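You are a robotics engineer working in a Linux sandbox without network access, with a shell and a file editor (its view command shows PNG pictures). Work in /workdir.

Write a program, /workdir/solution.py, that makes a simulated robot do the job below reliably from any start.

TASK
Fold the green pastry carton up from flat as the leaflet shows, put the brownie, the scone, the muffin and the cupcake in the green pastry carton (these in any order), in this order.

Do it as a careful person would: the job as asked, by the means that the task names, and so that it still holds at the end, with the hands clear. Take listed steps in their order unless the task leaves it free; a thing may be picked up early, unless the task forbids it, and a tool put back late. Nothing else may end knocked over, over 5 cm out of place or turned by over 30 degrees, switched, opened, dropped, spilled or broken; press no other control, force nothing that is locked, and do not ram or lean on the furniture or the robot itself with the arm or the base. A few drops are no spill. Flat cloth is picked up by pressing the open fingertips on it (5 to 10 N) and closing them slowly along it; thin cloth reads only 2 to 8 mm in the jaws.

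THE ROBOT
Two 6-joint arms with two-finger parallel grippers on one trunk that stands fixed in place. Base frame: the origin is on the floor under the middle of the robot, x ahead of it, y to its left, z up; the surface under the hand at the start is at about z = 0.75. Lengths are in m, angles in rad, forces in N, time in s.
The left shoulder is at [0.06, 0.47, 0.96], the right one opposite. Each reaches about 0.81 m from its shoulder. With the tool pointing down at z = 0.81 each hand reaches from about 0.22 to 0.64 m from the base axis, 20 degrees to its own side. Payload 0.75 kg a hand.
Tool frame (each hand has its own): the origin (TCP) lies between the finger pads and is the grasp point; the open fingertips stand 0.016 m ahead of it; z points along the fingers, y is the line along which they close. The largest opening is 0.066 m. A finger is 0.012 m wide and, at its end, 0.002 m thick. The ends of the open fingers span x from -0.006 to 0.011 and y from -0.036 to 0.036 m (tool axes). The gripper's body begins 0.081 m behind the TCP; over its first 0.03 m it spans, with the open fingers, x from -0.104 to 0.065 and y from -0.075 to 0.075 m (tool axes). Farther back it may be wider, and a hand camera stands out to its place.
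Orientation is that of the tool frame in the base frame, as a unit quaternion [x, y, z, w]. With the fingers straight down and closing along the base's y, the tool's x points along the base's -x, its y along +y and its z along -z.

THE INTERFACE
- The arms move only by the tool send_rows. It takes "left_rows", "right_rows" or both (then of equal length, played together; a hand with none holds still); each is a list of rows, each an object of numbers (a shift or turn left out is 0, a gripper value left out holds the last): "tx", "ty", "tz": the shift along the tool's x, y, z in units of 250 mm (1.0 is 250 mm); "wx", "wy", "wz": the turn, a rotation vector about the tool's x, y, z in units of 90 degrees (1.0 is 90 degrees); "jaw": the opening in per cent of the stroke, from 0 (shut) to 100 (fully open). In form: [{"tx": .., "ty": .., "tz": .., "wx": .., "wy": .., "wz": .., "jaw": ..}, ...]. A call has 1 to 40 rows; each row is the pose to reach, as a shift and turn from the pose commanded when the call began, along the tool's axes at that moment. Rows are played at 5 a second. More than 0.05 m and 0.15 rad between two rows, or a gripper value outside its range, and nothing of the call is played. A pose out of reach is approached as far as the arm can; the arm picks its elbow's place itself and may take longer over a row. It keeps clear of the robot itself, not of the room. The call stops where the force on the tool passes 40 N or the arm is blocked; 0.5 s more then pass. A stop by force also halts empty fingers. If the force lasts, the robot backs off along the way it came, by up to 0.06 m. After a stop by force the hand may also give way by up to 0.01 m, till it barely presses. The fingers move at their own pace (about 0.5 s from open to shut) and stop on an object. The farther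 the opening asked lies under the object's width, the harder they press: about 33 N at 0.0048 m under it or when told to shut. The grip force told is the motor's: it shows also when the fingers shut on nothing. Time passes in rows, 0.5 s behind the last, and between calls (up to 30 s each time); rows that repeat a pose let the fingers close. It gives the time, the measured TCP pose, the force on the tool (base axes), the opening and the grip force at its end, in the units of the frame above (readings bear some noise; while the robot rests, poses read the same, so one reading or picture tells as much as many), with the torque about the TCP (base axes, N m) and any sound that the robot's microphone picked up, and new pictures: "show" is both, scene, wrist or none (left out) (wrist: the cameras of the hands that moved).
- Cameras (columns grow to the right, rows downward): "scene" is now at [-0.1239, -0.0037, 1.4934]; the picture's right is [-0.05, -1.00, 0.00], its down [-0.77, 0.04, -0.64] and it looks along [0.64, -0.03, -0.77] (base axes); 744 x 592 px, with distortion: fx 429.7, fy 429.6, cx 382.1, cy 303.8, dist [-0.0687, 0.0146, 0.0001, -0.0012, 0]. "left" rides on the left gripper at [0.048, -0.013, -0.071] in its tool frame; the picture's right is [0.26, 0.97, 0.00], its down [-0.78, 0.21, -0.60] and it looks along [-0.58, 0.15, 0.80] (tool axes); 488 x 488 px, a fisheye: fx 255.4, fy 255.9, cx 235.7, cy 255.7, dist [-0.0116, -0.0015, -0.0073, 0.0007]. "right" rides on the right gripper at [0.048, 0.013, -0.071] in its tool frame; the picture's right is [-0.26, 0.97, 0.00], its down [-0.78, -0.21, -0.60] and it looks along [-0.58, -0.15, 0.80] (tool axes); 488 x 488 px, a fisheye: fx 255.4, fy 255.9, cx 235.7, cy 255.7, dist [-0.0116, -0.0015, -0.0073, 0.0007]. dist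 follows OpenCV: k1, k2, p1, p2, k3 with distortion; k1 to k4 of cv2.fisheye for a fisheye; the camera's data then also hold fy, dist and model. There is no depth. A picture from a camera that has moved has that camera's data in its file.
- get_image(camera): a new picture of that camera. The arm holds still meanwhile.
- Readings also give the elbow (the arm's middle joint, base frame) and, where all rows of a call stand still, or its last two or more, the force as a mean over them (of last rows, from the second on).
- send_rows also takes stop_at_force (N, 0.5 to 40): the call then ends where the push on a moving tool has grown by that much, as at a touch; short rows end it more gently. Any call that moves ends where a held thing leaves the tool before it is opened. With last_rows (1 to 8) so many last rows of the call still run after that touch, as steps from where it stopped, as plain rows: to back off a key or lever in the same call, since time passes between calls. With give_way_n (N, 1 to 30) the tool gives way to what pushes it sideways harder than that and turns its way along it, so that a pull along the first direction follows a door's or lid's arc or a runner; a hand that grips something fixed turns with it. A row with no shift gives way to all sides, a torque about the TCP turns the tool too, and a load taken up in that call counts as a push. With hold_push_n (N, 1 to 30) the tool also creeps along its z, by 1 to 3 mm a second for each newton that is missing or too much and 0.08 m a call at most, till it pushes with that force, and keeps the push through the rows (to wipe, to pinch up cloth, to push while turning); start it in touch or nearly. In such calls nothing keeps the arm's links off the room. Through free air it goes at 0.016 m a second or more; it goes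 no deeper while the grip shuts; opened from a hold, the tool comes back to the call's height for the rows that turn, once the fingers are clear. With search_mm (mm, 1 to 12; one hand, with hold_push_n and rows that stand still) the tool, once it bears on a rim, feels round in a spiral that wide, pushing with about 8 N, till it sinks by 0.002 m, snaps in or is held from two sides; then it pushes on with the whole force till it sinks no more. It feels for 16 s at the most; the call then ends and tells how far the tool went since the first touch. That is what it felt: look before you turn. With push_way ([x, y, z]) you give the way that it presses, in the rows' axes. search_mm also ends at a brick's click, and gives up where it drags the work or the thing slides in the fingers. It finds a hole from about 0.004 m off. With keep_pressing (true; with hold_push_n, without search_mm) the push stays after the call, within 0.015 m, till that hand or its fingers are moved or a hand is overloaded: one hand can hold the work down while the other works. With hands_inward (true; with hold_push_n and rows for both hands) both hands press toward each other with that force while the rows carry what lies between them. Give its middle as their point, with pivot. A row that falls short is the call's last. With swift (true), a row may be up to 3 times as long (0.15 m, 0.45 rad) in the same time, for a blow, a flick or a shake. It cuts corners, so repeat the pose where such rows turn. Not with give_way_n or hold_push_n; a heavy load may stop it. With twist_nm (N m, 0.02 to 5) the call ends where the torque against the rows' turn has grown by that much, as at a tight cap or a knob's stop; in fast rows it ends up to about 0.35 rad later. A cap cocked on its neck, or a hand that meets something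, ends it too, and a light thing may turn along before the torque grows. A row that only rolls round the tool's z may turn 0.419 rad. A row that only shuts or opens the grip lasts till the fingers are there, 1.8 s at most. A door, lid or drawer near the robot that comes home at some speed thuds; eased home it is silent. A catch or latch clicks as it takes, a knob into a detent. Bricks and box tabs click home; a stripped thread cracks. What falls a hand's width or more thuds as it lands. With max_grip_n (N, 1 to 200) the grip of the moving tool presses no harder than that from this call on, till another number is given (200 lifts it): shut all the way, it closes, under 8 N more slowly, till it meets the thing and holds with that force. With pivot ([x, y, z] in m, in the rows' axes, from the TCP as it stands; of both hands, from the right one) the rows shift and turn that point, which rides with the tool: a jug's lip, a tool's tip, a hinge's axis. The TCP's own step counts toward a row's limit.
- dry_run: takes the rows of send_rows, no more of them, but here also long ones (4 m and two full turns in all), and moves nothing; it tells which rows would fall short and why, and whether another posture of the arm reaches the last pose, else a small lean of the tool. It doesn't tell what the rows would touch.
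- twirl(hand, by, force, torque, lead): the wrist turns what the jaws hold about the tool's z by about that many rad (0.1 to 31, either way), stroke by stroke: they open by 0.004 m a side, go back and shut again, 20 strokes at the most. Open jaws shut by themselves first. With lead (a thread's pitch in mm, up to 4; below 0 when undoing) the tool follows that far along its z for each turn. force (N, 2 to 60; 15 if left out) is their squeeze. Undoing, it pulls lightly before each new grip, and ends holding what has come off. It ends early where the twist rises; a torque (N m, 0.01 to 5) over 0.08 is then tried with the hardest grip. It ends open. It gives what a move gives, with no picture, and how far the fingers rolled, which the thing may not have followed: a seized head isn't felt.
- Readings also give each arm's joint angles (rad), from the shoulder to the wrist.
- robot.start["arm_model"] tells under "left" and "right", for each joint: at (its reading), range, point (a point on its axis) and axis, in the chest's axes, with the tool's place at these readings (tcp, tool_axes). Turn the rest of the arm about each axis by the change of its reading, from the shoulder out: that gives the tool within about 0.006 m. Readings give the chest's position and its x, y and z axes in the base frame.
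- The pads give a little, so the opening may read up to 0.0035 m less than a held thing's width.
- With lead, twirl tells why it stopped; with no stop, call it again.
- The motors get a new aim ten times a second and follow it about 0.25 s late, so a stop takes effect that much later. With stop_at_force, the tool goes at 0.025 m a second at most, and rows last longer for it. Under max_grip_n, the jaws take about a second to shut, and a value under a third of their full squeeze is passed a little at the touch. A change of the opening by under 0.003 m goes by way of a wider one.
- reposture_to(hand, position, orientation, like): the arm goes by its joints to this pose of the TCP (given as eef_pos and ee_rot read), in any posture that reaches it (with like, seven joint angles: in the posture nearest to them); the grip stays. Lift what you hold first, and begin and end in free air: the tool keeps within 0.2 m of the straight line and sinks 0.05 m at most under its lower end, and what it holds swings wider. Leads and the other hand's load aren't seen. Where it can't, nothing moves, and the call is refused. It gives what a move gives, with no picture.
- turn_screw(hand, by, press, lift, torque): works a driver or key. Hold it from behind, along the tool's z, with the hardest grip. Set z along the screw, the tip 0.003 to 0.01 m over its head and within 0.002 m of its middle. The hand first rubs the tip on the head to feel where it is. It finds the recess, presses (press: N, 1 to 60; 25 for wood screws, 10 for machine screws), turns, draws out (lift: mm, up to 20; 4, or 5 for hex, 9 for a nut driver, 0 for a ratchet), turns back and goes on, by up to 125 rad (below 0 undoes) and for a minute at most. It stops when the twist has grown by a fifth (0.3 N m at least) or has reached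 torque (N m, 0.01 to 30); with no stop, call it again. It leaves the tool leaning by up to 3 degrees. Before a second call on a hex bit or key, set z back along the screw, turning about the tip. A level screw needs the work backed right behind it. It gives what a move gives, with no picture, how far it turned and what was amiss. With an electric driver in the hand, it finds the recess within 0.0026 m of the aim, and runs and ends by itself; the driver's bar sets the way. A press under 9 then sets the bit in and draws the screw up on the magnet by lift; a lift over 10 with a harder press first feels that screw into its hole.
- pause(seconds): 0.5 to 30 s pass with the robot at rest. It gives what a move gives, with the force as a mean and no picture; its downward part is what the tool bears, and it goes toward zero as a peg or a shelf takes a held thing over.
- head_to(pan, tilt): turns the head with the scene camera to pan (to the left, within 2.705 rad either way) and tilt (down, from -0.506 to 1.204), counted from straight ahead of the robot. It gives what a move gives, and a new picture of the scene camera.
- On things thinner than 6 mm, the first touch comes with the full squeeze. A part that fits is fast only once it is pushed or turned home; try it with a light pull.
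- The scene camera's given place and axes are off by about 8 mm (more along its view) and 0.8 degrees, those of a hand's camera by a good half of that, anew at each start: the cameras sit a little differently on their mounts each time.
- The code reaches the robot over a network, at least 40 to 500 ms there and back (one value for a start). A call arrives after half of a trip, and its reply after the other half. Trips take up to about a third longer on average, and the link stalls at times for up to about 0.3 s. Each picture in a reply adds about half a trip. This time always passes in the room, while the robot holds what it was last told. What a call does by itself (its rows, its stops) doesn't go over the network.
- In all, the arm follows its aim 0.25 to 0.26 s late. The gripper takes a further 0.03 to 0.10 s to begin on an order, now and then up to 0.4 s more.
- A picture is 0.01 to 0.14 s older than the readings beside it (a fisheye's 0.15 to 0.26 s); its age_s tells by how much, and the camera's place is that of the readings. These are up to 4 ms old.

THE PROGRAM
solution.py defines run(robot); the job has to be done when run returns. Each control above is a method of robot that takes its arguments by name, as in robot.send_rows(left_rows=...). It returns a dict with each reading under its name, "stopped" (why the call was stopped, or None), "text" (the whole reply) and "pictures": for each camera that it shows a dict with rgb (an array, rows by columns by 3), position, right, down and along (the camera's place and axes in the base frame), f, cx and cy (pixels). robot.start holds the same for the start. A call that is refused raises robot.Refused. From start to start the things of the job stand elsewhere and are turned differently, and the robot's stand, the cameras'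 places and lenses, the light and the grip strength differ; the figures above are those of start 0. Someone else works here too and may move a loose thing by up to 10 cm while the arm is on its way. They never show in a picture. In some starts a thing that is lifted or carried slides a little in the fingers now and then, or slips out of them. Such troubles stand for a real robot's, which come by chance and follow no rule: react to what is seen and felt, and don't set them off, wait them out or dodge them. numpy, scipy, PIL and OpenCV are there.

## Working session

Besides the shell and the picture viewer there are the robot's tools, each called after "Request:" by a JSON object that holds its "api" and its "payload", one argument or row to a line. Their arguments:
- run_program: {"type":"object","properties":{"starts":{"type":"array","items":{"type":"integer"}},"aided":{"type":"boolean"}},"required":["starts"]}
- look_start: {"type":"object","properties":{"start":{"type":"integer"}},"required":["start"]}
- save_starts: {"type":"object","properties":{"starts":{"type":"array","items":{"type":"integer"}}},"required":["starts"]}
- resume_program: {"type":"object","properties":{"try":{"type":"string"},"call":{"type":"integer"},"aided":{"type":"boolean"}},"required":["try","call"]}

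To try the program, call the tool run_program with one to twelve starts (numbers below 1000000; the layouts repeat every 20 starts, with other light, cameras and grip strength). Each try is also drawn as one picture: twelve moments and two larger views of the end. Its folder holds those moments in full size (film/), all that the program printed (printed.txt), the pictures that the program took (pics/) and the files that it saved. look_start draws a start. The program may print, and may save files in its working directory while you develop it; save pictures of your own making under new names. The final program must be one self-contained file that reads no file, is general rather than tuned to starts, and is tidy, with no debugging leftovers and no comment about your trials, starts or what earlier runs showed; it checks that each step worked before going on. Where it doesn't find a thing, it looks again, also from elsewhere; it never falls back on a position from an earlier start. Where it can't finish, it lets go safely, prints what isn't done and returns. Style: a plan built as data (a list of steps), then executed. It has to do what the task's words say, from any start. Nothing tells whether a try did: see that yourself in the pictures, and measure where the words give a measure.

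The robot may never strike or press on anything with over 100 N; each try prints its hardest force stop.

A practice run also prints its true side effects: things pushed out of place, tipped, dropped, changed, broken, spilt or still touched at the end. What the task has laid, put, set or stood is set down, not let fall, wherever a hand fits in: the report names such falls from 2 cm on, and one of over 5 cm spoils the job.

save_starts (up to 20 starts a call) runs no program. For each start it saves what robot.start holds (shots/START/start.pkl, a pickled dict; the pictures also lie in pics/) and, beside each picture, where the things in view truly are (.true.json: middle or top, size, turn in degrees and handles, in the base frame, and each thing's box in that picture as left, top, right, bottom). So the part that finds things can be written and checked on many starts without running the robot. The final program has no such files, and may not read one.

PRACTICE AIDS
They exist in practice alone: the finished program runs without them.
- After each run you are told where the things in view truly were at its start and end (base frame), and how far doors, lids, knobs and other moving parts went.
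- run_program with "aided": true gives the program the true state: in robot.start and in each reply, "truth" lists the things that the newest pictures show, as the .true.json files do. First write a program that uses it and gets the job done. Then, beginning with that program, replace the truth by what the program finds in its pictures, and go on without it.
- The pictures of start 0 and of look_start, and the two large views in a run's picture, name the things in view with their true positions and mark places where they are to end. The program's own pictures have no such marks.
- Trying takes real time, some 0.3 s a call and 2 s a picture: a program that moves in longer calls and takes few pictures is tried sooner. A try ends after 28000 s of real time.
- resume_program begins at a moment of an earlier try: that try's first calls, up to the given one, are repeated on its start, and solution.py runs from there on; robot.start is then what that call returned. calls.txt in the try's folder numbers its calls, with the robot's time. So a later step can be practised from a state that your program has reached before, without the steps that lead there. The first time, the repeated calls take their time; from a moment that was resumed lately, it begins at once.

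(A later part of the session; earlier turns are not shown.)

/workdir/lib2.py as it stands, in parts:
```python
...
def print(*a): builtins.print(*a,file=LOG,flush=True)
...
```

```bash
cd /workdir; grep -H "find_close [a-z]* \(34.5\|52.5\|18.0\|16.0\)" runs/06[4-7]_*/log.txt | cut -c1-170; grep -A14 "put the brownie" runs/066_start28/log.txt | cut -c1-330; cat src/[a-p]_*.py > solution.py; python3 -c "import solution"; rm -rf old/src_final1 __pycache__; cp -r src old/src_final1
```

```text
runs/066_start20/log.txt: #411 t1028 find_close right 34.5 cupcake [ 110. -216.] true [ 110. -217.] foot4 tilt0
runs/067_start112/log.txt: #401 t948 find_close right 18.0 scone [  37. -267.] true [  37. -267.] foot4 tilt0
runs/067_start112/log.txt: #417 t978 find_close right 16.0 brownie [ 125. -250.] true [ 126. -251.] foot4 tilt0
runs/067_start115/log.txt: #389 t1025 find_close right 52.5 brownie [  83. -211.] true [  88. -207.] foot4 tilt0
== put the brownie in the carton #463 t1119 real 1898
  HALT the brownie is not where it was
 #464 t1122 find_close right HALT brownie [ 103. -251.] true [  53. -177.] foot4 tilt0
 #468 t1128 find_pastries [] carton 345,93,1 cupcake [32. 44.] true [30. 41.] foot2 tilt0; muffin [-24.  42.] true [-26.  41.] foot2 tilt0; scone [ 33. -43.] true [ 30. -45.] foot2 tilt0; brownie [  51. -176.] true [  53. -177.] foot4 tilt0
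 #469 t1132 find_close right 2.5 brownie [  53. -176.] true [  53. -177.] foot4 tilt0
 #474 t1140 take  right yaw8 lean8 w36.0 g5.1
 #475 t1143 find_carton_past 2.7 w36.0 g5.0
 #483 t1154 set_down True yaw1 at [-24. -42.]
  HALT the brownie is not where it was
 #483 t1154 find_close right HALT brownie [-24. -42.] true [-26. -41.] foot2 tilt0
 #487 t1161 find_pastries [] carton 346,95,1 cupcake [33. 43.] true [30. 41.] foot2 tilt0; muffin [-24.  43.] true [-26.  41.] foot2 tilt0; scone [ 33. -43.] true [ 30. -45.] foot2 tilt0; brownie [-24. -41.] true [-26. -41.] foot2 tilt0
  shares 96
== check that all pastries are in the carton #487 t1161 real 1983
 #488 t1163 find_pastries [] carton 346,95,1 cupcake [32. 44.] true [30. 41.] foot2 tilt0; muffin [-25.  42.] true [-26.  41.] foot2 tilt0; scone [ 33. -43.] true [ 30. -45.] foot2 tilt0; brownie [-24. -41.] true [-26. -41.] foot2 tilt0
end #488 t1163 real 1987
```

Request:
{"api": "run_program", "payload": {
  "starts": [211,217,200,201,203,207,208,209,210,213,214,218]
}}

```text
start 211: the program ran to its end; ended at 1359 s after 490 calls; force stops 8, the hardest at 47 N; side effects: none; picture: runs/068_start211/film.png
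truly, at the start (base frame, m): green pastry carton middle [0.314, 0.277, 0.751], turned -113.0 degrees; brownie middle [0.38, -0.107, 0.767], turned -92.0 degrees; green pastry carton inside top [0.318, 0.275, 0.752], turned -113.0 degrees; scone middle [0.29, -0.103, 0.77], turned -82.0 degrees; muffin middle [0.294, -0.013, 0.776], turned -77.0 degrees; cupcake middle [0.384, -0.017, 0.78], turned -87.0 degrees; steel platter middle [0.337, -0.06, 0.755], turned -92.0 degrees; ink pad middle [0.499, -0.055, 0.757], turned -90.0 degrees; green pastry carton left back ear middle [0.437, 0.36, 0.751], turned to 0.0 degrees (shut 90.0, open 0.0); green pastry carton left outer wall middle [0.361, 0.389, 0.751], turned to 0.0 degrees (shut 90.0, open 0.0); green pastry carton left wall top middle [0.37, 0.41, 0.751], turned to 0.0 degrees (shut 90.0, open 0.0); green pastry carton right back ear middle [0.34, 0.13, 0.751], turned to 0.0 degrees (shut 90.0, open 0.0); green pastry carton left inner wall middle [0.379, 0.432, 0.751], turned to 0.0 degrees (shut 90.0, open 0.0); green pastry carton right inner wall middle [0.249, 0.122, 0.751], turned to 0.0 degrees (shut 90.0, open 0.0); open cake box middle [0.528, 0.255, 0.784], turned -94.0 degrees; open cake box middle [0.524, 0.51, 0.784], turned -87.0 degrees
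truly, at the end (base frame, m): green pastry carton middle [0.285, 0.158, 0.751], turned -90.0 degrees; brownie middle [0.318, 0.2, 0.765], turned -1.0 degrees; green pastry carton inside top [0.289, 0.158, 0.752], turned -90.0 degrees; scone middle [0.317, 0.117, 0.768], turned -43.0 degrees; muffin middle [0.265, 0.201, 0.774], turned 12.0 degrees; cupcake middle [0.264, 0.116, 0.778], turned -50.0 degrees; pastry carton leaflet middle [0.321, 0.742, 0.883], turned -95.0 degrees; open cake box middle [0.524, 0.51, 0.784], turned -87.0 degrees; green pastry carton left wall top middle [0.285, 0.257, 0.793], turned to 88.6 degrees (shut 90.0, open 0.0); green pastry carton left outer wall middle [0.285, 0.26, 0.772], turned to 89.4 degrees (shut 90.0, open 0.0); green pastry carton left inner wall middle [0.285, 0.255, 0.773], turned to 91.7 degrees (shut 90.0, open 0.0); green pastry carton left front ear middle [0.249, 0.257, 0.772], turned to 89.5 degrees (shut 90.0, open 0.0); sponge middle [0.53, -0.27, 0.766]; left open cake box left dust flap middle [0.643, 0.594, 0.804], turned to 61.6 degrees (shut 89.0, open 0.0); left open cake box lid middle [0.638, 0.516, 0.787], turned to -120.0 degrees (shut 90.0, open -25.0); left open cake box right dust flap middle [0.651, 0.437, 0.804], turned to 57.6 degrees (shut 89.0, open 0.0)
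truly, parts that move: green pastry carton left back ear turns from 90 (shut) to 0 (open) degrees: 0 at the start, -29.7 to 147.8 on the way, 89.5 at the end; green pastry carton left outer wall turns from 90 (shut) to 0 (open) degrees: 0 at the start, -2.8 to 114.1 on the way, 89.4 at the end; green pastry carton left wall top turns from 90 (shut) to 0 (open) degrees: 0 at the start, -1 to 118.2 on the way, 88.6 at the end; green pastry carton right back ear turns from 90 (shut) to 0 (open) degrees: 0 at the start, -29.8 to 149.2 on the way, 89.5 at the end; green pastry carton left inner wall turns from 90 (shut) to 0 (open) degrees: 0 at the start, -0.3 to 106.7 on the way, 91.7 at the end; green pastry carton right inner wall turns from 90 (shut) to 0 (open) degrees: 0 at the start, -0.3 to 108.4 on the way, 91.8 at the end; green pastry carton back wall turns from 90 (shut) to 0 (open) degrees: 0 at the start, 0 to 151.6 on the way, 88.6 at the end; green pastry carton left front ear turns from 90 (shut) to 0 (open) degrees: 0 at the start, -43.3 to 147.9 on the way, 89.5 at the end
The carton is folded and the four pastries are in it.

start 217: the program ran to its end; ended at 1091 s after 452 calls; force stops 2, the hardest at 46 N; side effects: none; picture: runs/068_start217/film.png
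truly, at the start (base frame, m): green pastry carton middle [0.404, 0.223, 0.751], turned -96.0 degrees; brownie middle [0.43, -0.14, 0.767], turned -91.0 degrees; green pastry carton inside top [0.408, 0.223, 0.752], turned -96.0 degrees; scone middle [0.34, -0.139, 0.77], turned -81.0 degrees; muffin middle [0.341, -0.049, 0.776], turned -76.0 degrees; cupcake middle [0.431, -0.05, 0.78], turned -86.0 degrees; green pastry carton front wall middle [0.323, 0.232, 0.751], turned to 0.0 degrees (shut 90.0, open 0.0); steel platter middle [0.386, -0.095, 0.755], turned -91.0 degrees; green pastry carton right outer wall middle [0.392, 0.102, 0.751], turned to 0.0 degrees (shut 90.0, open 0.0); green pastry carton right front ear middle [0.312, 0.108, 0.751], turned to 0.0 degrees (shut 90.0, open 0.0); green pastry carton back wall middle [0.486, 0.215, 0.751], turned to 0.0 degrees (shut 90.0, open 0.0); green pastry carton right wall top middle [0.39, 0.079, 0.751], turned to 0.0 degrees (shut 90.0, open 0.0); green pastry carton right inner wall middle [0.387, 0.056, 0.751], turned to 0.0 degrees (shut 90.0, open 0.0); green pastry carton right back ear middle [0.472, 0.091, 0.751], turned to 0.0 degrees (shut 90.0, open 0.0); green pastry carton left outer wall middle [0.417, 0.345, 0.751], turned to 0.0 degrees (shut 90.0, open 0.0); green pastry carton left front ear middle [0.337, 0.356, 0.751], turned to 0.0 degrees (shut 90.0, open 0.0)
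truly, at the end (base frame, m): green pastry carton middle [0.307, 0.121, 0.751], turned -90.0 degrees; brownie middle [0.279, 0.079, 0.765], turned -180.0 degrees; green pastry carton inside top [0.311, 0.121, 0.752], turned -90.0 degrees; scone middle [0.28, 0.164, 0.768], turned 159.0 degrees; muffin middle [0.341, 0.164, 0.774], turned -38.0 degrees; cupcake middle [0.338, 0.08, 0.778], turned -67.0 degrees; pastry carton leaflet middle [0.37, 0.692, 0.883], turned -91.0 degrees; open cake box middle [0.574, 0.51, 0.784], turned -87.0 degrees; green pastry carton left wall top middle [0.307, 0.22, 0.793], turned to 89.7 degrees (shut 90.0, open 0.0); green pastry carton left outer wall middle [0.307, 0.222, 0.772], turned to 89.3 degrees (shut 90.0, open 0.0); green pastry carton left inner wall middle [0.307, 0.217, 0.772], turned to 89.3 degrees (shut 90.0, open 0.0); sponge middle [0.58, -0.27, 0.766]
truly, parts that move: green pastry carton front wall turns from 90 (shut) to 0 (open) degrees: 0 at the start, 0 to 154.6 on the way, 85.4 at the end; green pastry carton right outer wall turns from 90 (shut) to 0 (open) degrees: 0 at the start, -0.2 to 121 on the way, 89.4 at the end; green pastry carton right front ear turns from 90 (shut) to 0 (open) degrees: 0 at the start, -28.5 to 156.4 on the way, 89.5 at the end; green pastry carton back wall turns from 90 (shut) to 0 (open) degrees: 0 at the start, 0 to 152.3 on the way, 88.2 at the end; green pastry carton right wall top turns from 90 (shut) to 0 (open) degrees: 0 at the start, 0 to 104.5 on the way, 89.2 at the end; green pastry carton right inner wall turns from 90 (shut) to 0 (open) degrees: 0 at the start, -0.3 to 108.2 on the way, 91.2 at the end; green pastry carton right back ear turns from 90 (shut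) to 0 (open) degrees: 0 at the start, -27.7 to 156.7 on the way, 89.5 at the end; green pastry carton left outer wall turns from 90 (shut) to 0 (open) degrees: 0 at the start, -7.1 to 117.9 on the way, 89.3 at the end
The carton is folded and the four pastries are in it.

start 200: the program ran to its end; ended at 1148 s after 453 calls; force stops 5, the hardest at 45 N; side effects: none; picture: runs/068_start200/film.png
truly, at the start (base frame, m): green pastry carton middle [0.287, 0.125, 0.751], turned -83.0 degrees; brownie middle [0.363, -0.296, 0.767], turned -105.0 degrees; green pastry carton inside top [0.291, 0.126, 0.752], turned -83.0 degrees; scone middle [0.276, -0.274, 0.77], turned -95.0 degrees; muffin middle [0.299, -0.187, 0.776], turned -90.0 degrees; cupcake middle [0.386, -0.209, 0.78], turned -100.0 degrees; green pastry carton right back ear middle [0.383, 0.012, 0.751], turned to 0.0 degrees (shut 90.0, open 0.0); green pastry carton right outer wall middle [0.303, 0.004, 0.751], turned to 0.0 degrees (shut 90.0, open 0.0); green pastry carton right wall top middle [0.306, -0.019, 0.751], turned to 0.0 degrees (shut 90.0, open 0.0); green pastry carton right inner wall middle [0.308, -0.041, 0.751], turned to 0.0 degrees (shut 90.0, open 0.0); green pastry carton back wall middle [0.369, 0.136, 0.751], turned to 0.0 degrees (shut 90.0, open 0.0); green pastry carton right front ear middle [0.223, -0.008, 0.751], turned to 0.0 degrees (shut 90.0, open 0.0); order card middle [0.5, 0.05, 0.75], turned -88.0 degrees; steel platter middle [0.331, -0.242, 0.755], turned -105.0 degrees; green pastry carton front wall middle [0.206, 0.115, 0.751], turned to 0.0 degrees (shut 90.0, open 0.0); sponge middle [0.53, -0.32, 0.766]
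truly, at the end (base frame, m): green pastry carton middle [0.28, -0.014, 0.751], turned -91.0 degrees; brownie middle [0.31, 0.028, 0.765], turned 180.0 degrees; green pastry carton inside top [0.284, -0.014, 0.752], turned -91.0 degrees; scone middle [0.253, 0.03, 0.768], turned -145.0 degrees; muffin middle [0.311, -0.06, 0.774], turned -130.0 degrees; cupcake middle [0.253, -0.055, 0.778], turned -139.0 degrees; pastry carton leaflet middle [0.335, 0.653, 0.883], turned -88.0 degrees; open cake box middle [0.524, 0.46, 0.784], turned -87.0 degrees; steel platter middle [0.331, -0.242, 0.755], turned -105.0 degrees; sponge middle [0.53, -0.32, 0.766]; left open cake box left dust flap middle [0.643, 0.544, 0.804], turned to 61.6 degrees (shut 89.0, open 0.0); left open cake box lid middle [0.638, 0.466, 0.787], turned to -120.0 degrees (shut 90.0, open -25.0); left open cake box right dust flap middle [0.651, 0.387, 0.804], turned to 57.6 degrees (shut 89.0, open 0.0)
truly, parts that move: green pastry carton right back ear turns from 90 (shut) to 0 (open) degrees: 0 at the start, -32.8 to 152.7 on the way, 89.5 at the end; green pastry carton right outer wall turns from 90 (shut) to 0 (open) degrees: 0 at the start, -0.1 to 114.3 on the way, 89.4 at the end; green pastry carton right wall top turns from 90 (shut) to 0 (open) degrees: 0 at the start, 0 to 107.1 on the way, 88.4 at the end; green pastry carton right inner wall turns from 90 (shut) to 0 (open) degrees: 0 at the start, -0.2 to 106.2 on the way, 92.1 at the end; green pastry carton back wall turns from 90 (shut) to 0 (open) degrees: 0 at the start, 0 to 153.7 on the way, 88.9 at the end; green pastry carton right front ear turns from 90 (shut) to 0 (open) degrees: 0 at the start, -26.8 to 152.5 on the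 way, 89.5 at the end; green pastry carton front wall turns from 90 (shut) to 0 (open) degrees: 0 at the start, 0 to 152.7 on the way, 85.8 at the end; green pastry carton left inner wall turns from 90 (shut) to 0 (open) degrees: 0 at the start, -0.3 to 107.3 on the way, 92 at the end
The carton is folded and the four pastries are in it.

start 201: the program ran to its end; ended at 1174 s after 490 calls; force stops 1, the hardest at 40 N; side effects: none; picture: runs/068_start201/film.png
truly, at the start (base frame, m): green pastry carton middle [0.405, 0.247, 0.751], turned -64.0 degrees; brownie middle [0.484, -0.183, 0.767], turned -82.0 degrees; green pastry carton inside top [0.409, 0.248, 0.752], turned -64.0 degrees; scone middle [0.395, -0.195, 0.77], turned -72.0 degrees; muffin middle [0.383, -0.106, 0.776], turned -67.0 degrees; cupcake middle [0.472, -0.094, 0.78], turned -77.0 degrees; steel platter middle [0.433, -0.145, 0.755], turned -82.0 degrees; green pastry carton front wall middle [0.331, 0.211, 0.751], turned to 0.0 degrees (shut 90.0, open 0.0); green pastry carton right front ear middle [0.386, 0.099, 0.751], turned to 0.0 degrees (shut 90.0, open 0.0); green pastry carton right outer wall middle [0.458, 0.137, 0.751], turned to 0.0 degrees (shut 90.0, open 0.0); green pastry carton right wall top middle [0.468, 0.116, 0.751], turned to 0.0 degrees (shut 90.0, open 0.0); green pastry carton right inner wall middle [0.478, 0.095, 0.751], turned to 0.0 degrees (shut 90.0, open 0.0); green pastry carton left front ear middle [0.279, 0.324, 0.751], turned to 0.0 degrees (shut 90.0, open 0.0); green pastry carton back wall middle [0.479, 0.282, 0.751], turned to 0.0 degrees (shut 90.0, open 0.0); green pastry carton right back ear middle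 [0.532, 0.169, 0.751], turned to 0.0 degrees (shut 90.0, open 0.0); green pastry carton left outer wall middle [0.352, 0.357, 0.751], turned to 0.0 degrees (shut 90.0, open 0.0)
truly, at the end (base frame, m): green pastry carton middle [0.358, 0.071, 0.751], turned -89.0 degrees; brownie middle [0.336, 0.03, 0.765], turned -89.0 degrees; green pastry carton inside top [0.362, 0.071, 0.752], turned -89.0 degrees; scone middle [0.389, 0.029, 0.768], turned -124.0 degrees; muffin middle [0.337, 0.115, 0.774], turned -7.0 degrees; cupcake middle [0.392, 0.116, 0.778], turned -125.0 degrees; pastry carton leaflet middle [0.43, 0.716, 0.883], turned -86.0 degrees; open cake box middle [0.624, 0.46, 0.784], turned -87.0 degrees; green pastry carton left wall top middle [0.357, 0.17, 0.793], turned to 89.6 degrees (shut 90.0, open 0.0); sponge middle [0.63, -0.32, 0.766]
truly, parts that move: green pastry carton front wall turns from 90 (shut) to 0 (open) degrees: 0 at the start, 0 to 153.1 on the way, 87.1 at the end; green pastry carton right front ear turns from 90 (shut) to 0 (open) degrees: 0 at the start, -31.8 to 147.7 on the way, 89.5 at the end; green pastry carton right outer wall turns from 90 (shut) to 0 (open) degrees: 0 at the start, -0.1 to 120 on the way, 89.3 at the end; green pastry carton right wall top turns from 90 (shut) to 0 (open) degrees: 0 at the start, 0 to 102.1 on the way, 86.2 at the end; green pastry carton right inner wall turns from 90 (shut) to 0 (open) degrees: 0 at the start, -0.3 to 109.8 on the way, 92.8 at the end; green pastry carton left front ear turns from 90 (shut) to 0 (open) degrees: 0 at the start, -32 to 146 on the way, 89.5 at the end; green pastry carton back wall turns from 90 (shut) to 0 (open) degrees: 0 at the start, 0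 to 153.3 on the way, 85.4 at the end; green pastry carton right back ear turns from 90 (shut) to 0 (open) degrees: 0 at the start, -29.3 to 147.3 on the way, 89.5 at the end
The carton is folded and the four pastries are in it.

start 203: the program ran to its end; ended at 1095 s after 437 calls; force stops 1, the hardest at 40 N; side effects: none; picture: runs/068_start203/film.png
truly, at the start (base frame, m): green pastry carton middle [0.333, 0.318, 0.751], turned -99.0 degrees; brownie middle [0.384, -0.059, 0.767], turned -76.0 degrees; green pastry carton inside top [0.337, 0.318, 0.752], turned -99.0 degrees; scone middle [0.297, -0.082, 0.77], turned -66.0 degrees; muffin middle [0.274, 0.005, 0.776], turned -61.0 degrees; cupcake middle [0.361, 0.028, 0.78], turned -71.0 degrees; open cake box middle [0.528, 0.305, 0.784], turned -94.0 degrees; green pastry carton back wall middle [0.414, 0.306, 0.751], turned to 0.0 degrees (shut 90.0, open 0.0); green pastry carton left back ear middle [0.432, 0.429, 0.751], turned to 0.0 degrees (shut 90.0, open 0.0); green pastry carton left outer wall middle [0.352, 0.439, 0.751], turned to 0.0 degrees (shut 90.0, open 0.0); steel platter middle [0.329, -0.027, 0.755], turned -76.0 degrees; green pastry carton left wall top middle [0.356, 0.462, 0.751], turned to 0.0 degrees (shut 90.0, open 0.0); green pastry carton left inner wall middle [0.36, 0.485, 0.751], turned to 0.0 degrees (shut 90.0, open 0.0); green pastry carton front wall middle [0.252, 0.331, 0.751], turned to 0.0 degrees (shut 90.0, open 0.0); right open cake box left dust flap middle [0.658, 0.374, 0.811], turned to 61.3 degrees (shut 89.0, open 0.0); green pastry carton left front ear middle [0.273, 0.454, 0.751], turned to 0.0 degrees (shut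 90.0, open 0.0)
truly, at the end (base frame, m): green pastry carton middle [0.286, 0.199, 0.751], turned -91.0 degrees; brownie middle [0.319, 0.242, 0.777], turned 10.0 degrees; green pastry carton inside top [0.29, 0.199, 0.752], turned -91.0 degrees; scone middle [0.32, 0.155, 0.768], turned -37.0 degrees; muffin middle [0.263, 0.24, 0.774], turned -20.0 degrees; cupcake middle [0.26, 0.157, 0.778], turned -31.0 degrees; open cake box middle [0.524, 0.56, 0.784], turned -87.0 degrees; green pastry carton left wall top middle [0.287, 0.298, 0.793], turned to 89.0 degrees (shut 90.0, open 0.0); green pastry carton left outer wall middle [0.287, 0.3, 0.772], turned to 89.3 degrees (shut 90.0, open 0.0); pastry carton leaflet middle [0.323, 0.816, 0.883], turned -86.0 degrees; green pastry carton left inner wall middle [0.287, 0.295, 0.773], turned to 90.0 degrees (shut 90.0, open 0.0); green pastry carton left front ear middle [0.25, 0.298, 0.773], turned to 89.5 degrees (shut 90.0, open 0.0); left open cake box right dust flap middle [0.651, 0.487, 0.804], turned to 57.6 degrees (shut 89.0, open 0.0); open cake box middle [0.528, 0.305, 0.784], turned -94.0 degrees; left open cake box lid middle [0.638, 0.566, 0.787], turned to -120.0 degrees (shut 90.0, open -25.0); left open cake box left dust flap middle [0.643, 0.644, 0.804], turned to 61.6 degrees (shut 89.0, open 0.0)
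truly, parts that move: green pastry carton back wall turns from 90 (shut) to 0 (open) degrees: 0 at the start, 0 to 152.3 on the way, 88.4 at the end; green pastry carton left back ear turns from 90 (shut) to 0 (open) degrees: 0 at the start, -29.1 to 148.4 on the way, 89.5 at the end; green pastry carton left outer wall turns from 90 (shut) to 0 (open) degrees: 0 at the start, -8.5 to 117.6 on the way, 89.3 at the end; green pastry carton left wall top turns from 90 (shut) to 0 (open) degrees: 0 at the start, -0.4 to 89.1 on the way, 89 at the end; green pastry carton left inner wall turns from 90 (shut) to 0 (open) degrees: 0 at the start, -0.1 to 107.8 on the way, 90 at the end; green pastry carton front wall turns from 90 (shut) to 0 (open) degrees: 0 at the start, 0 to 153.8 on the way, 85.2 at the end; right open cake box left dust flap turns from 89 (shut) to 0 (open) degrees: 61.3 at the start, 61.3 to 61.3 on the way, 61.3 at the end; green pastry carton left front ear turns from 90 (shut) to 0 (open) degrees: 0 at the start, -41.2 to 145.7 on the way, 89.5 at the end
The carton is folded and the four pastries are in it.

start 207: the program ran to its end; ended at 995 s after 399 calls; force stops 0; side effects: none; picture: runs/068_start207/film.png
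truly, at the start (base frame, m): green pastry carton middle [0.377, 0.257, 0.751], turned -75.0 degrees; brownie middle [0.422, -0.161, 0.767], turned -101.0 degrees; green pastry carton inside top [0.381, 0.258, 0.752], turned -75.0 degrees; scone middle [0.334, -0.145, 0.77], turned -91.0 degrees; muffin middle [0.35, -0.056, 0.776], turned -86.0 degrees; cupcake middle [0.439, -0.073, 0.78], turned -96.0 degrees; steel platter middle [0.386, -0.109, 0.755], turned -101.0 degrees; green pastry carton front wall middle [0.298, 0.236, 0.751], turned to 0.0 degrees (shut 90.0, open 0.0); green pastry carton right outer wall middle [0.408, 0.139, 0.751], turned to 0.0 degrees (shut 90.0, open 0.0); green pastry carton right front ear middle [0.331, 0.116, 0.751], turned to 0.0 degrees (shut 90.0, open 0.0); green pastry carton right wall top middle [0.414, 0.116, 0.751], turned to 0.0 degrees (shut 90.0, open 0.0); green pastry carton back wall middle [0.457, 0.277, 0.751], turned to 0.0 degrees (shut 90.0, open 0.0); green pastry carton right inner wall middle [0.42, 0.094, 0.751], turned to 0.0 degrees (shut 90.0, open 0.0); green pastry carton right back ear middle [0.487, 0.156, 0.751], turned to 0.0 degrees (shut 90.0, open 0.0); green pastry carton left outer wall middle [0.347, 0.375, 0.751], turned to 0.0 degrees (shut 90.0, open 0.0); green pastry carton left front ear middle [0.268, 0.357, 0.751], turned to 0.0 degrees (shut 90.0, open 0.0)
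truly, at the end (base frame, m): green pastry carton middle [0.298, 0.12, 0.751], turned -93.0 degrees; brownie middle [0.274, 0.079, 0.765], turned 178.0 degrees; green pastry carton inside top [0.302, 0.12, 0.752], turned -93.0 degrees; scone middle [0.329, 0.16, 0.768], turned -22.0 degrees; muffin middle [0.283, 0.163, 0.774], turned -47.0 degrees; cupcake middle [0.325, 0.073, 0.778], turned -68.0 degrees; pastry carton leaflet middle [0.372, 0.737, 0.883], turned -85.0 degrees; open cake box middle [0.574, 0.51, 0.784], turned -87.0 degrees; green pastry carton left wall top middle [0.303, 0.218, 0.793], turned to 87.3 degrees (shut 90.0, open 0.0); green pastry carton left outer wall middle [0.304, 0.221, 0.772], turned to 89.3 degrees (shut 90.0, open 0.0); green pastry carton left inner wall middle [0.303, 0.216, 0.773], turned to 91.7 degrees (shut 90.0, open 0.0); green pastry carton left front ear middle [0.267, 0.22, 0.773], turned to 89.5 degrees (shut 90.0, open 0.0); left open cake box lid middle [0.687, 0.516, 0.787], turned to -120.0 degrees (shut 90.0, open -25.0)
truly, parts that move: green pastry carton front wall turns from 90 (shut) to 0 (open) degrees: 0 at the start, -0.2 to 154.4 on the way, 84.7 at the end; green pastry carton right outer wall turns from 90 (shut) to 0 (open) degrees: 0 at the start, -0.2 to 122.1 on the way, 89.3 at the end; green pastry carton right front ear turns from 90 (shut) to 0 (open) degrees: 0 at the start, -32.4 to 147.4 on the way, 89.5 at the end; green pastry carton right wall top turns from 90 (shut) to 0 (open) degrees: 0 at the start, 0 to 102.8 on the way, 86.6 at the end; green pastry carton back wall turns from 90 (shut) to 0 (open) degrees: 0 at the start, 0 to 153.5 on the way, 88.7 at the end; green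 pastry carton right inner wall turns from 90 (shut) to 0 (open) degrees: 0 at the start, -0.1 to 111.1 on the way, 92.4 at the end; green pastry carton right back ear turns from 90 (shut) to 0 (open) degrees: 0 at the start, -30.5 to 147.9 on the way, 89.5 at the end; green pastry carton left outer wall turns from 90 (shut) to 0 (open) degrees: 0 at the start, -2.6 to 119.9 on the way, 89.3 at the end
The carton is folded and the four pastries are in it.

start 208: the program ran to its end; ended at 1192 s after 445 calls; force stops 3, the hardest at 42 N; side effects: none; picture: runs/068_start208/film.png
truly, at the start (base frame, m): green pastry carton middle [0.44, 0.225, 0.751], turned -85.0 degrees; brownie middle [0.459, -0.153, 0.767], turned -88.0 degrees; green pastry carton inside top [0.444, 0.225, 0.752], turned -85.0 degrees; scone middle [0.369, -0.155, 0.77], turned -78.0 degrees; muffin middle [0.366, -0.065, 0.776], turned -73.0 degrees; cupcake middle [0.456, -0.063, 0.78], turned -83.0 degrees; green pastry carton front wall middle [0.358, 0.218, 0.751], turned to 0.0 degrees (shut 90.0, open 0.0); steel platter middle [0.413, -0.109, 0.755], turned -88.0 degrees; green pastry carton right front ear middle [0.37, 0.094, 0.751], turned to 0.0 degrees (shut 90.0, open 0.0); green pastry carton left front ear middle [0.35, 0.343, 0.751], turned to 0.0 degrees (shut 90.0, open 0.0); green pastry carton right outer wall middle [0.45, 0.103, 0.751], turned to 0.0 degrees (shut 90.0, open 0.0); green pastry carton left outer wall middle [0.431, 0.346, 0.751], turned to 0.0 degrees (shut 90.0, open 0.0); green pastry carton right wall top middle [0.452, 0.08, 0.751], turned to 0.0 degrees (shut 90.0, open 0.0); green pastry carton back wall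 middle [0.522, 0.231, 0.751], turned to 0.0 degrees (shut 90.0, open 0.0); green pastry carton left wall top middle [0.429, 0.37, 0.751], turned to 0.0 degrees (shut 90.0, open 0.0); green pastry carton right inner wall middle [0.453, 0.057, 0.751], turned to 0.0 degrees (shut 90.0, open 0.0)
truly, at the end (base frame, m): green pastry carton middle [0.351, 0.102, 0.751], turned -90.0 degrees; brownie middle [0.328, 0.06, 0.765], turned -90.0 degrees; green pastry carton inside top [0.355, 0.102, 0.752], turned -90.0 degrees; scone middle [0.389, 0.059, 0.768], turned -149.0 degrees; muffin middle [0.33, 0.143, 0.774], turned -23.0 degrees; cupcake middle [0.382, 0.146, 0.778], turned -13.0 degrees; pastry carton leaflet middle [0.41, 0.645, 0.883], turned -89.0 degrees; open cake box middle [0.624, 0.46, 0.784], turned -87.0 degrees; green pastry carton left wall top middle [0.352, 0.201, 0.793], turned to 85.7 degrees (shut 90.0, open 0.0); sponge middle [0.63, -0.32, 0.766]; green pastry carton left outer wall middle [0.352, 0.203, 0.772], turned to 89.3 degrees (shut 90.0, open 0.0); green pastry carton left front ear middle [0.317, 0.2, 0.771], turned to 89.5 degrees (shut 90.0, open 0.0); green pastry carton left inner wall middle [0.352, 0.198, 0.773], turned to 93.3 degrees (shut 90.0, open 0.0)
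truly, parts that move: green pastry carton front wall turns from 90 (shut) to 0 (open) degrees: 0 at the start, 0 to 155.1 on the way, 89.1 at the end; green pastry carton right front ear turns from 90 (shut) to 0 (open) degrees: 0 at the start, -37.4 to 157.8 on the way, 89.5 at the end; green pastry carton left front ear turns from 90 (shut) to 0 (open) degrees: 0 at the start, -37.5 to 153.9 on the way, 89.5 at the end; green pastry carton right outer wall turns from 90 (shut) to 0 (open) degrees: 0 at the start, -0.2 to 118.5 on the way, 89.3 at the end; green pastry carton left outer wall turns from 90 (shut) to 0 (open) degrees: 0 at the start, -1.7 to 119.4 on the way, 89.3 at the end; green pastry carton right wall top turns from 90 (shut) to 0 (open) degrees: 0 at the start, -0.6 to 89.7 on the way, 89.6 at the end; green pastry carton back wall turns from 90 (shut) to 0 (open) degrees: 0 at the start, 0 to 154.2 on the way, 85.2 at the end; green pastry carton left wall top turns from 90 (shut) to 0 (open) degrees: 0 at the start, -1 to 88.5 on the way, 85.7 at the end
The carton is folded and the four pastries are in it.

start 209: the program ran to its end; ended at 1186 s after 468 calls; force stops 2, the hardest at 45 N; side effects: none; picture: runs/068_start209/film.png
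truly, at the start (base frame, m): green pastry carton middle [0.332, 0.152, 0.751], turned -111.0 degrees; brownie middle [0.373, -0.294, 0.767], turned -99.0 degrees; green pastry carton inside top [0.336, 0.15, 0.752], turned -111.0 degrees; scone middle [0.284, -0.28, 0.77], turned -89.0 degrees; muffin middle [0.298, -0.191, 0.776], turned -84.0 degrees; cupcake middle [0.387, -0.205, 0.78], turned -94.0 degrees; steel platter middle [0.336, -0.242, 0.755], turned -99.0 degrees; ink pad middle [0.499, -0.205, 0.757], turned -90.0 degrees; green pastry carton right outer wall middle [0.288, 0.038, 0.751], turned to 0.0 degrees (shut 90.0, open 0.0); green pastry carton right wall top middle [0.28, 0.016, 0.751], turned to 0.0 degrees (shut 90.0, open 0.0); marker pen middle [0.53, -0.32, 0.759], turned -2.0 degrees; green pastry carton right inner wall middle [0.271, -0.005, 0.751], turned to 0.0 degrees (shut 90.0, open 0.0); green pastry carton right front ear middle [0.212, 0.065, 0.751], turned to 0.0 degrees (shut 90.0, open 0.0); green pastry carton right back ear middle [0.362, 0.006, 0.751], turned to 0.0 degrees (shut 90.0, open 0.0); ink pad lid middle [0.571, -0.205, 0.752], turned to 180.0 degrees (shut 0.0, open 180.0); order card middle [0.5, -0.05, 0.75], turned -88.0 degrees
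truly, at the end (base frame, m): green pastry carton middle [0.284, -0.023, 0.751], turned -91.0 degrees; brownie middle [0.313, 0.018, 0.765], turned 179.0 degrees; green pastry carton inside top [0.288, -0.023, 0.752], turned -91.0 degrees; scone middle [0.258, 0.019, 0.768], turned -139.0 degrees; muffin middle [0.317, -0.066, 0.774], turned -125.0 degrees; cupcake middle [0.254, -0.064, 0.778], turned -145.0 degrees; pastry carton leaflet middle [0.318, 0.565, 0.883], turned -89.0 degrees; sponge middle [0.53, -0.42, 0.766]; open cake box middle [0.524, 0.36, 0.784], turned -87.0 degrees; steel platter middle [0.336, -0.242, 0.755], turned -99.0 degrees; top green box blank tuck flap middle [0.549, 0.66, 0.758], turned to -0.0 degrees (shut 90.0, open 0.0); marker pen middle [0.53, -0.32, 0.759], turned -2.0 degrees; left open cake box left dust flap middle [0.643, 0.444, 0.804], turned to 61.6 degrees (shut 89.0, open 0.0); top green box blank left dust flap middle [0.622, 0.573, 0.758], turned to 0.0 degrees (shut 90.0, open 0.0); left open cake box lid middle [0.638, 0.366, 0.787], turned to -120.0 degrees (shut 90.0, open -25.0); top green box blank lid middle [0.619, 0.662, 0.758], turned to 0.0 degrees (shut 90.0, open 0.0)
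truly, parts that move: green pastry carton right outer wall turns from 90 (shut) to 0 (open) degrees: 0 at the start, -0.2 to 116.5 on the way, 89.4 at the end; green pastry carton right wall top turns from 90 (shut) to 0 (open) degrees: 0 at the start, 0 to 107.7 on the way, 87.6 at the end; green pastry carton right inner wall turns from 90 (shut) to 0 (open) degrees: 0 at the start, -0.1 to 107.8 on the way, 92.8 at the end; green pastry carton right front ear turns from 90 (shut) to 0 (open) degrees: 0 at the start, -37.8 to 149.6 on the way, 89.5 at the end; green pastry carton right back ear turns from 90 (shut) to 0 (open) degrees: 0 at the start, -28.6 to 149.5 on the way, 89.5 at the end; ink pad lid turns from 0 (shut) to 180 (open) degrees: 180 at the start, 180 to 180 on the way, 180 at the end; green pastry carton front wall turns from 90 (shut) to 0 (open) degrees: 0 at the start, 0 to 155.7 on the way, 85.4 at the end; green pastry carton back wall turns from 90 (shut) to 0 (open) degrees: 0 at the start, 0 to 152.2 on the way, 88.4 at the end
The carton is folded and the four pastries are in it.

start 210: the program ran to its end; ended at 1044 s after 430 calls; force stops 0; side effects: none; picture: runs/068_start210/film.png
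truly, at the start (base frame, m): green pastry carton middle [0.421, 0.205, 0.751], turned -113.0 degrees; brownie middle [0.466, -0.23, 0.767], turned -99.0 degrees; green pastry carton inside top [0.425, 0.204, 0.752], turned -113.0 degrees; scone middle [0.377, -0.216, 0.77], turned -89.0 degrees; muffin middle [0.392, -0.127, 0.776], turned -84.0 degrees; cupcake middle [0.48, -0.142, 0.78], turned -94.0 degrees; green pastry carton right front ear middle [0.298, 0.123, 0.751], turned to 0.0 degrees (shut 90.0, open 0.0); green pastry carton right outer wall middle [0.373, 0.093, 0.751], turned to 0.0 degrees (shut 90.0, open 0.0); green pastry carton right wall top middle [0.363, 0.072, 0.751], turned to 0.0 degrees (shut 90.0, open 0.0); green pastry carton right inner wall middle [0.354, 0.051, 0.751], turned to 0.0 degrees (shut 90.0, open 0.0); green pastry carton front wall middle [0.346, 0.238, 0.751], turned to 0.0 degrees (shut 90.0, open 0.0); green pastry carton right back ear middle [0.445, 0.059, 0.751], turned to 0.0 degrees (shut 90.0, open 0.0); steel platter middle [0.429, -0.179, 0.755], turned -99.0 degrees; green pastry carton back wall middle [0.496, 0.173, 0.751], turned to 0.0 degrees (shut 90.0, open 0.0); green pastry carton left outer wall middle [0.47, 0.317, 0.751], turned to 0.0 degrees (shut 90.0, open 0.0); green pastry carton left front ear middle [0.397, 0.352, 0.751], turned to 0.0 degrees (shut 90.0, open 0.0)
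truly, at the end (base frame, m): green pastry carton middle [0.366, 0.032, 0.751], turned -89.0 degrees; brownie middle [0.346, -0.009, 0.765], turned -180.0 degrees; green pastry carton inside top [0.37, 0.032, 0.752], turned -89.0 degrees; scone middle [0.397, -0.01, 0.768], turned -130.0 degrees; muffin middle [0.402, 0.072, 0.774], turned -104.0 degrees; cupcake middle [0.345, 0.072, 0.778], turned -124.0 degrees; pastry carton leaflet middle [0.427, 0.671, 0.883], turned -87.0 degrees; sponge middle [0.63, -0.37, 0.766]; open cake box middle [0.624, 0.41, 0.784], turned -87.0 degrees; steel platter middle [0.429, -0.179, 0.755], turned -99.0 degrees
truly, parts that move: green pastry carton right front ear turns from 90 (shut) to 0 (open) degrees: 0 at the start, -32.7 to 146.2 on the way, 89.5 at the end; green pastry carton right outer wall turns from 90 (shut) to 0 (open) degrees: 0 at the start, -8.7 to 117.8 on the way, 89.3 at the end; green pastry carton right wall top turns from 90 (shut) to 0 (open) degrees: 0 at the start, -0.1 to 94.3 on the way, 85.5 at the end; green pastry carton right inner wall turns from 90 (shut) to 0 (open) degrees: 0 at the start, -0.1 to 107.2 on the way, 93.5 at the end; green pastry carton front wall turns from 90 (shut) to 0 (open) degrees: 0 at the start, 0 to 154.6 on the way, 88.7 at the end; green pastry carton right back ear turns from 90 (shut) to 0 (open) degrees: 0 at the start, -28.4 to 146.2 on the way, 89.5 at the end; green pastry carton back wall turns from 90 (shut) to 0 (open) degrees: 0 at the start, 0 to 152 on the way, 84.6 at the end; green pastry carton left outer wall turns from 90 (shut) to 0 (open) degrees: 0 at the start, -3.3 to 117.3 on the way, 89.3 at the end
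The carton is folded and the four pastries are in it.

start 213: the program ran to its end; ended at 1326 s after 517 calls; force stops 1, the hardest at 40 N; side effects: none; picture: runs/068_start213/film.png
truly, at the start (base frame, m): green pastry carton middle [0.306, 0.214, 0.751], turned -74.0 degrees; brownie middle [0.38, -0.105, 0.767], turned -9.0 degrees; green pastry carton inside top [0.31, 0.215, 0.752], turned -74.0 degrees; scone middle [0.366, -0.194, 0.77], turned 1.0 degrees; muffin middle [0.277, -0.18, 0.776], turned 6.0 degrees; cupcake middle [0.291, -0.091, 0.78], turned -4.0 degrees; green pastry carton back wall middle [0.385, 0.236, 0.751], turned to 0.0 degrees (shut 90.0, open 0.0); steel platter middle [0.329, -0.142, 0.755], turned -9.0 degrees; green pastry carton right back ear middle [0.418, 0.116, 0.751], turned to 0.0 degrees (shut 90.0, open 0.0); green pastry carton right outer wall middle [0.34, 0.096, 0.751], turned to 0.0 degrees (shut 90.0, open 0.0); green pastry carton right wall top middle [0.346, 0.074, 0.751], turned to 0.0 degrees (shut 90.0, open 0.0); green pastry carton front wall middle [0.227, 0.191, 0.751], turned to 0.0 degrees (shut 90.0, open 0.0); order card middle [0.5, 0.15, 0.75], turned -88.0 degrees; green pastry carton left back ear middle [0.35, 0.356, 0.751], turned to 0.0 degrees (shut 90.0, open 0.0); green pastry carton right inner wall middle [0.352, 0.052, 0.751], turned to 0.0 degrees (shut 90.0, open 0.0); green pastry carton left outer wall middle [0.273, 0.331, 0.751], turned to 0.0 degrees (shut 90.0, open 0.0)
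truly, at the end (base frame, m): green pastry carton middle [0.285, 0.078, 0.751], turned -91.0 degrees; brownie middle [0.313, 0.034, 0.765], turned 0.0 degrees; green pastry carton inside top [0.289, 0.078, 0.752], turned -91.0 degrees; scone middle [0.256, 0.034, 0.768], turned -49.0 degrees; muffin middle [0.315, 0.124, 0.774], turned -56.0 degrees; cupcake middle [0.261, 0.118, 0.778], turned 65.0 degrees; pastry carton leaflet middle [0.314, 0.77, 0.883], turned -88.0 degrees; open cake box middle [0.524, 0.56, 0.784], turned -87.0 degrees; open cake box middle [0.528, 0.305, 0.784], turned -94.0 degrees; left open cake box right dust flap middle [0.651, 0.487, 0.804], turned to 57.6 degrees (shut 89.0, open 0.0); left open cake box lid middle [0.637, 0.566, 0.787], turned to -120.0 degrees (shut 90.0, open -25.0); desk fan vanes middle [0.743, 0.41, 1.015], turned to 0.0 degrees (shut 0.0, open 180.0); left open cake box left dust flap middle [0.643, 0.645, 0.804], turned to 61.6 degrees (shut 89.0, open 0.0); right open cake box left dust flap middle [0.658, 0.374, 0.811], turned to 61.3 degrees (shut 89.0, open 0.0); green pastry carton left wall top middle [0.286, 0.176, 0.793], turned to 89.2 degrees (shut 90.0, open 0.0)
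truly, parts that move: green pastry carton back wall turns from 90 (shut) to 0 (open) degrees: 0 at the start, 0 to 152.9 on the way, 89.1 at the end; green pastry carton right back ear turns from 90 (shut) to 0 (open) degrees: 0 at the start, -25.8 to 154.1 on the way, 89.5 at the end; green pastry carton right outer wall turns from 90 (shut) to 0 (open) degrees: 0 at the start, -0.1 to 118.5 on the way, 89.4 at the end; green pastry carton right wall top turns from 90 (shut) to 0 (open) degrees: 0 at the start, 0 to 105.6 on the way, 88.6 at the end; green pastry carton front wall turns from 90 (shut) to 0 (open) degrees: 0 at the start, 0 to 152.3 on the way, 85.2 at the end; green pastry carton left back ear turns from 90 (shut) to 0 (open) degrees: 0 at the start, -26.5 to 145.5 on the way, 89.5 at the end; green pastry carton right inner wall turns from 90 (shut) to 0 (open) degrees: 0 at the start, -0.3 to 107.3 on the way, 91.9 at the end; green pastry carton left outer wall turns from 90 (shut) to 0 (open) degrees: 0 at the start, -4.9 to 117.4 on the way, 89.3 at the end
The carton is folded and the four pastries are in it.

start 214: the program ran to its end; ended at 1089 s after 431 calls; force stops 4, the hardest at 40 N; side effects: none; picture: runs/068_start214/film.png
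truly, at the start (base frame, m): green pastry carton middle [0.41, 0.129, 0.751], turned -69.0 degrees; brownie middle [0.382, -0.252, 0.767], turned -171.0 degrees; green pastry carton inside top [0.414, 0.131, 0.752], turned -69.0 degrees; scone middle [0.368, -0.163, 0.77], turned -161.0 degrees; muffin middle [0.457, -0.149, 0.776], turned -156.0 degrees; cupcake middle [0.471, -0.238, 0.78], turned -166.0 degrees; steel platter middle [0.42, -0.201, 0.755], turned -171.0 degrees; green pastry carton right front ear middle [0.379, -0.016, 0.751], turned to 0.0 degrees (shut 90.0, open 0.0); green pastry carton front wall middle [0.333, 0.1, 0.751], turned to 0.0 degrees (shut 90.0, open 0.0); green pastry carton right inner wall middle [0.47, -0.028, 0.751], turned to 0.0 degrees (shut 90.0, open 0.0); green pastry carton right wall top middle [0.462, -0.007, 0.751], turned to 0.0 degrees (shut 90.0, open 0.0); green pastry carton right outer wall middle [0.453, 0.015, 0.751], turned to 0.0 degrees (shut 90.0, open 0.0); ink pad middle [0.599, -0.205, 0.757], turned -90.0 degrees; green pastry carton left front ear middle [0.291, 0.217, 0.751], turned to 0.0 degrees (shut 90.0, open 0.0); green pastry carton left outer wall middle [0.367, 0.243, 0.751], turned to 0.0 degrees (shut 90.0, open 0.0); order card middle [0.6, -0.05, 0.75], turned -88.0 degrees
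truly, at the end (base frame, m): green pastry carton middle [0.357, 0.021, 0.751], turned -89.0 degrees; brownie middle [0.39, -0.021, 0.765], turned -180.0 degrees; green pastry carton inside top [0.361, 0.021, 0.752], turned -89.0 degrees; scone middle [0.333, -0.02, 0.768], turned 159.0 degrees; muffin middle [0.385, 0.067, 0.774], turned -175.0 degrees; cupcake middle [0.336, 0.065, 0.778], turned 164.0 degrees; pastry carton leaflet middle [0.408, 0.56, 0.883], turned -92.0 degrees; sponge middle [0.63, -0.42, 0.766]; steel platter middle [0.42, -0.201, 0.755], turned -171.0 degrees; marker pen middle [0.63, -0.32, 0.759], turned -2.0 degrees; open cake box middle [0.624, 0.36, 0.784], turned -87.0 degrees
truly, parts that move: green pastry carton right front ear turns from 90 (shut) to 0 (open) degrees: 0 at the start, -31.8 to 147 on the way, 89.5 at the end; green pastry carton front wall turns from 90 (shut) to 0 (open) degrees: 0 at the start, 0 to 153.9 on the way, 88.6 at the end; green pastry carton right inner wall turns from 90 (shut) to 0 (open) degrees: 0 at the start, -0.2 to 106.5 on the way, 92.7 at the end; green pastry carton right wall top turns from 90 (shut) to 0 (open) degrees: 0 at the start, -0.1 to 110.7 on the way, 86.9 at the end; green pastry carton right outer wall turns from 90 (shut) to 0 (open) degrees: 0 at the start, -0.1 to 120.4 on the way, 89.3 at the end; green pastry carton left front ear turns from 90 (shut) to 0 (open) degrees: 0 at the start, -32.1 to 155 on the way, 89.5 at the end; green pastry carton left outer wall turns from 90 (shut) to 0 (open) degrees: 0 at the start, -5.1 to 118.9 on the way, 89.4 at the end; green pastry carton left wall top turns from 90 (shut) to 0 (open) degrees: 0 at the start, -0.9 to 112.5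 on the way, 87.7 at the end
The carton is folded and the four pastries are in it.

start 218: the program ran to its end; ended at 1109 s after 468 calls; force stops 0; side effects: none; picture: runs/068_start218/film.png
truly, at the start (base frame, m): green pastry carton middle [0.44, 0.194, 0.751], turned -98.0 degrees; brownie middle [0.457, -0.173, 0.767], turned -91.0 degrees; green pastry carton inside top [0.444, 0.194, 0.752], turned -98.0 degrees; scone middle [0.367, -0.171, 0.77], turned -81.0 degrees; muffin middle [0.369, -0.081, 0.776], turned -76.0 degrees; cupcake middle [0.459, -0.083, 0.78], turned -86.0 degrees; green pastry carton right front ear middle [0.342, 0.082, 0.751], turned to 0.0 degrees (shut 90.0, open 0.0); green pastry carton front wall middle [0.359, 0.206, 0.751], turned to 0.0 degrees (shut 90.0, open 0.0); green pastry carton right outer wall middle [0.422, 0.074, 0.751], turned to 0.0 degrees (shut 90.0, open 0.0); green pastry carton right wall top middle [0.419, 0.051, 0.751], turned to 0.0 degrees (shut 90.0, open 0.0); green pastry carton right inner wall middle [0.416, 0.028, 0.751], turned to 0.0 degrees (shut 90.0, open 0.0); steel platter middle [0.413, -0.127, 0.755], turned -91.0 degrees; green pastry carton right back ear middle [0.502, 0.059, 0.751], turned to 0.0 degrees (shut 90.0, open 0.0); green pastry carton back wall middle [0.521, 0.183, 0.751], turned to 0.0 degrees (shut 90.0, open 0.0); green pastry carton left front ear middle [0.378, 0.329, 0.751], turned to 0.0 degrees (shut 90.0, open 0.0); green pastry carton left outer wall middle [0.457, 0.315, 0.751], turned to 0.0 degrees (shut 90.0, open 0.0)
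truly, at the end (base frame, m): green pastry carton middle [0.356, 0.088, 0.751], turned -90.0 degrees; brownie middle [0.329, 0.046, 0.765], turned -180.0 degrees; green pastry carton inside top [0.36, 0.088, 0.752], turned -90.0 degrees; scone middle [0.384, 0.047, 0.768], turned -120.0 degrees; muffin middle [0.335, 0.133, 0.774], turned -26.0 degrees; cupcake middle [0.386, 0.132, 0.778], turned -36.0 degrees; pastry carton leaflet middle [0.439, 0.673, 0.883], turned -89.0 degrees; open cake box middle [0.624, 0.46, 0.784], turned -87.0 degrees; green pastry carton left wall top middle [0.356, 0.187, 0.793], turned to 89.5 degrees (shut 90.0, open 0.0); green pastry carton left outer wall middle [0.356, 0.189, 0.772], turned to 89.3 degrees (shut 90.0, open 0.0); green pastry carton left front ear middle [0.32, 0.187, 0.772], turned to 89.5 degrees (shut 90.0, open 0.0); green pastry carton left inner wall middle [0.356, 0.184, 0.772], turned to 89.5 degrees (shut 90.0, open 0.0)
truly, parts that move: green pastry carton right front ear turns from 90 (shut) to 0 (open) degrees: 0 at the start, -34.7 to 157.5 on the way, 89.5 at the end; green pastry carton front wall turns from 90 (shut) to 0 (open) degrees: 0 at the start, 0 to 153.9 on the way, 87.7 at the end; green pastry carton right outer wall turns from 90 (shut) to 0 (open) degrees: 0 at the start, -0.2 to 118 on the way, 89.3 at the end; green pastry carton right wall top turns from 90 (shut) to 0 (open) degrees: 0 at the start, 0 to 91.5 on the way, 86.7 at the end; green pastry carton right inner wall turns from 90 (shut) to 0 (open) degrees: 0 at the start, -0.1 to 107.1 on the way, 92.3 at the end; green pastry carton right back ear turns from 90 (shut) to 0 (open) degrees: 0 at the start, -30.4 to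 157.9 on the way, 89.5 at the end; green pastry carton back wall turns from 90 (shut) to 0 (open) degrees: 0 at the start, 0 to 152.6 on the way, 85.4 at the end; green pastry carton left front ear turns from 90 (shut) to 0 (open) degrees: 0 at the start, -34.8 to 150.5 on the way, 89.5 at the end
The carton is folded and the four pastries are in it.
```

```bash
cd /workdir; ls runs/068_start203/pics | tail -16; tail -30 runs/068_start203/calls.txt | tr '\n' ';'; python3 - <<'E'
from PIL import Image
import glob
fs=sorted(glob.glob('/workdir/runs/068_start203/pics/*.png'))[-6:]
W=Image.new('RGB',(1464,976))
for i,f in enumerate(fs):
    im=Image.open(f).convert('RGB')
    if 'scene' in f: im=im.crop((200,330,400,530)).resize((488,488),Image.LANCZOS)
    W.paste(im,(i%3*488,i//3*488))
W.save('/workdir/v/a.png'); print(fs)
E
```

```text
461_left.json
461_left.png
462_left.json
462_left.png
468_left.json
468_left.png
476_left.json
476_left.png
478_left.json
478_left.png
484_left.json
484_left.png
492_left.json
492_left.png
494_scene.json
494_scene.png
408 1039.9 s send_rows;409 1041.7 s send_rows;410 1045.3 s send_rows;411 1047.1 s send_rows;412 1051.0 s send_rows;413 1052.2 s send_rows;414 1053.6 s send_rows;415 1054.9 s send_rows;416 1056.2 s send_rows;417 1057.5 s send_rows;418 1058.8 s send_rows;419 1060.3 s send_rows;420 1062.6 s send_rows;421 1065.1 s send_rows;422 1066.1 s send_rows;423 1067.6 s send_rows;424 1069.1 s send_rows;425 1072.8 s send_rows;426 1074.5 s send_rows;427 1079.3 s send_rows;428 1081.4 s send_rows;429 1082.7 s send_rows;430 1084.0 s send_rows;431 1085.2 s send_rows;432 1086.5 s send_rows;433 1087.8 s send_rows;434 1089.3 s send_rows;435 1091.6 s send_rows;436 1094.1 s send_rows;437 1095.2 s head_to;['/workdir/runs/068_start203/pics/468_left.png',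 '/workdir/runs/068_start203/pics/476_left.png', '/workdir/runs/068_start203/pics/478_left.png', '/workdir/runs/068_start203/pics/484_left.png', '/workdir/runs/068_start203/pics/492_left.png', '/workdir/runs/068_start203/pics/494_scene.png']
```

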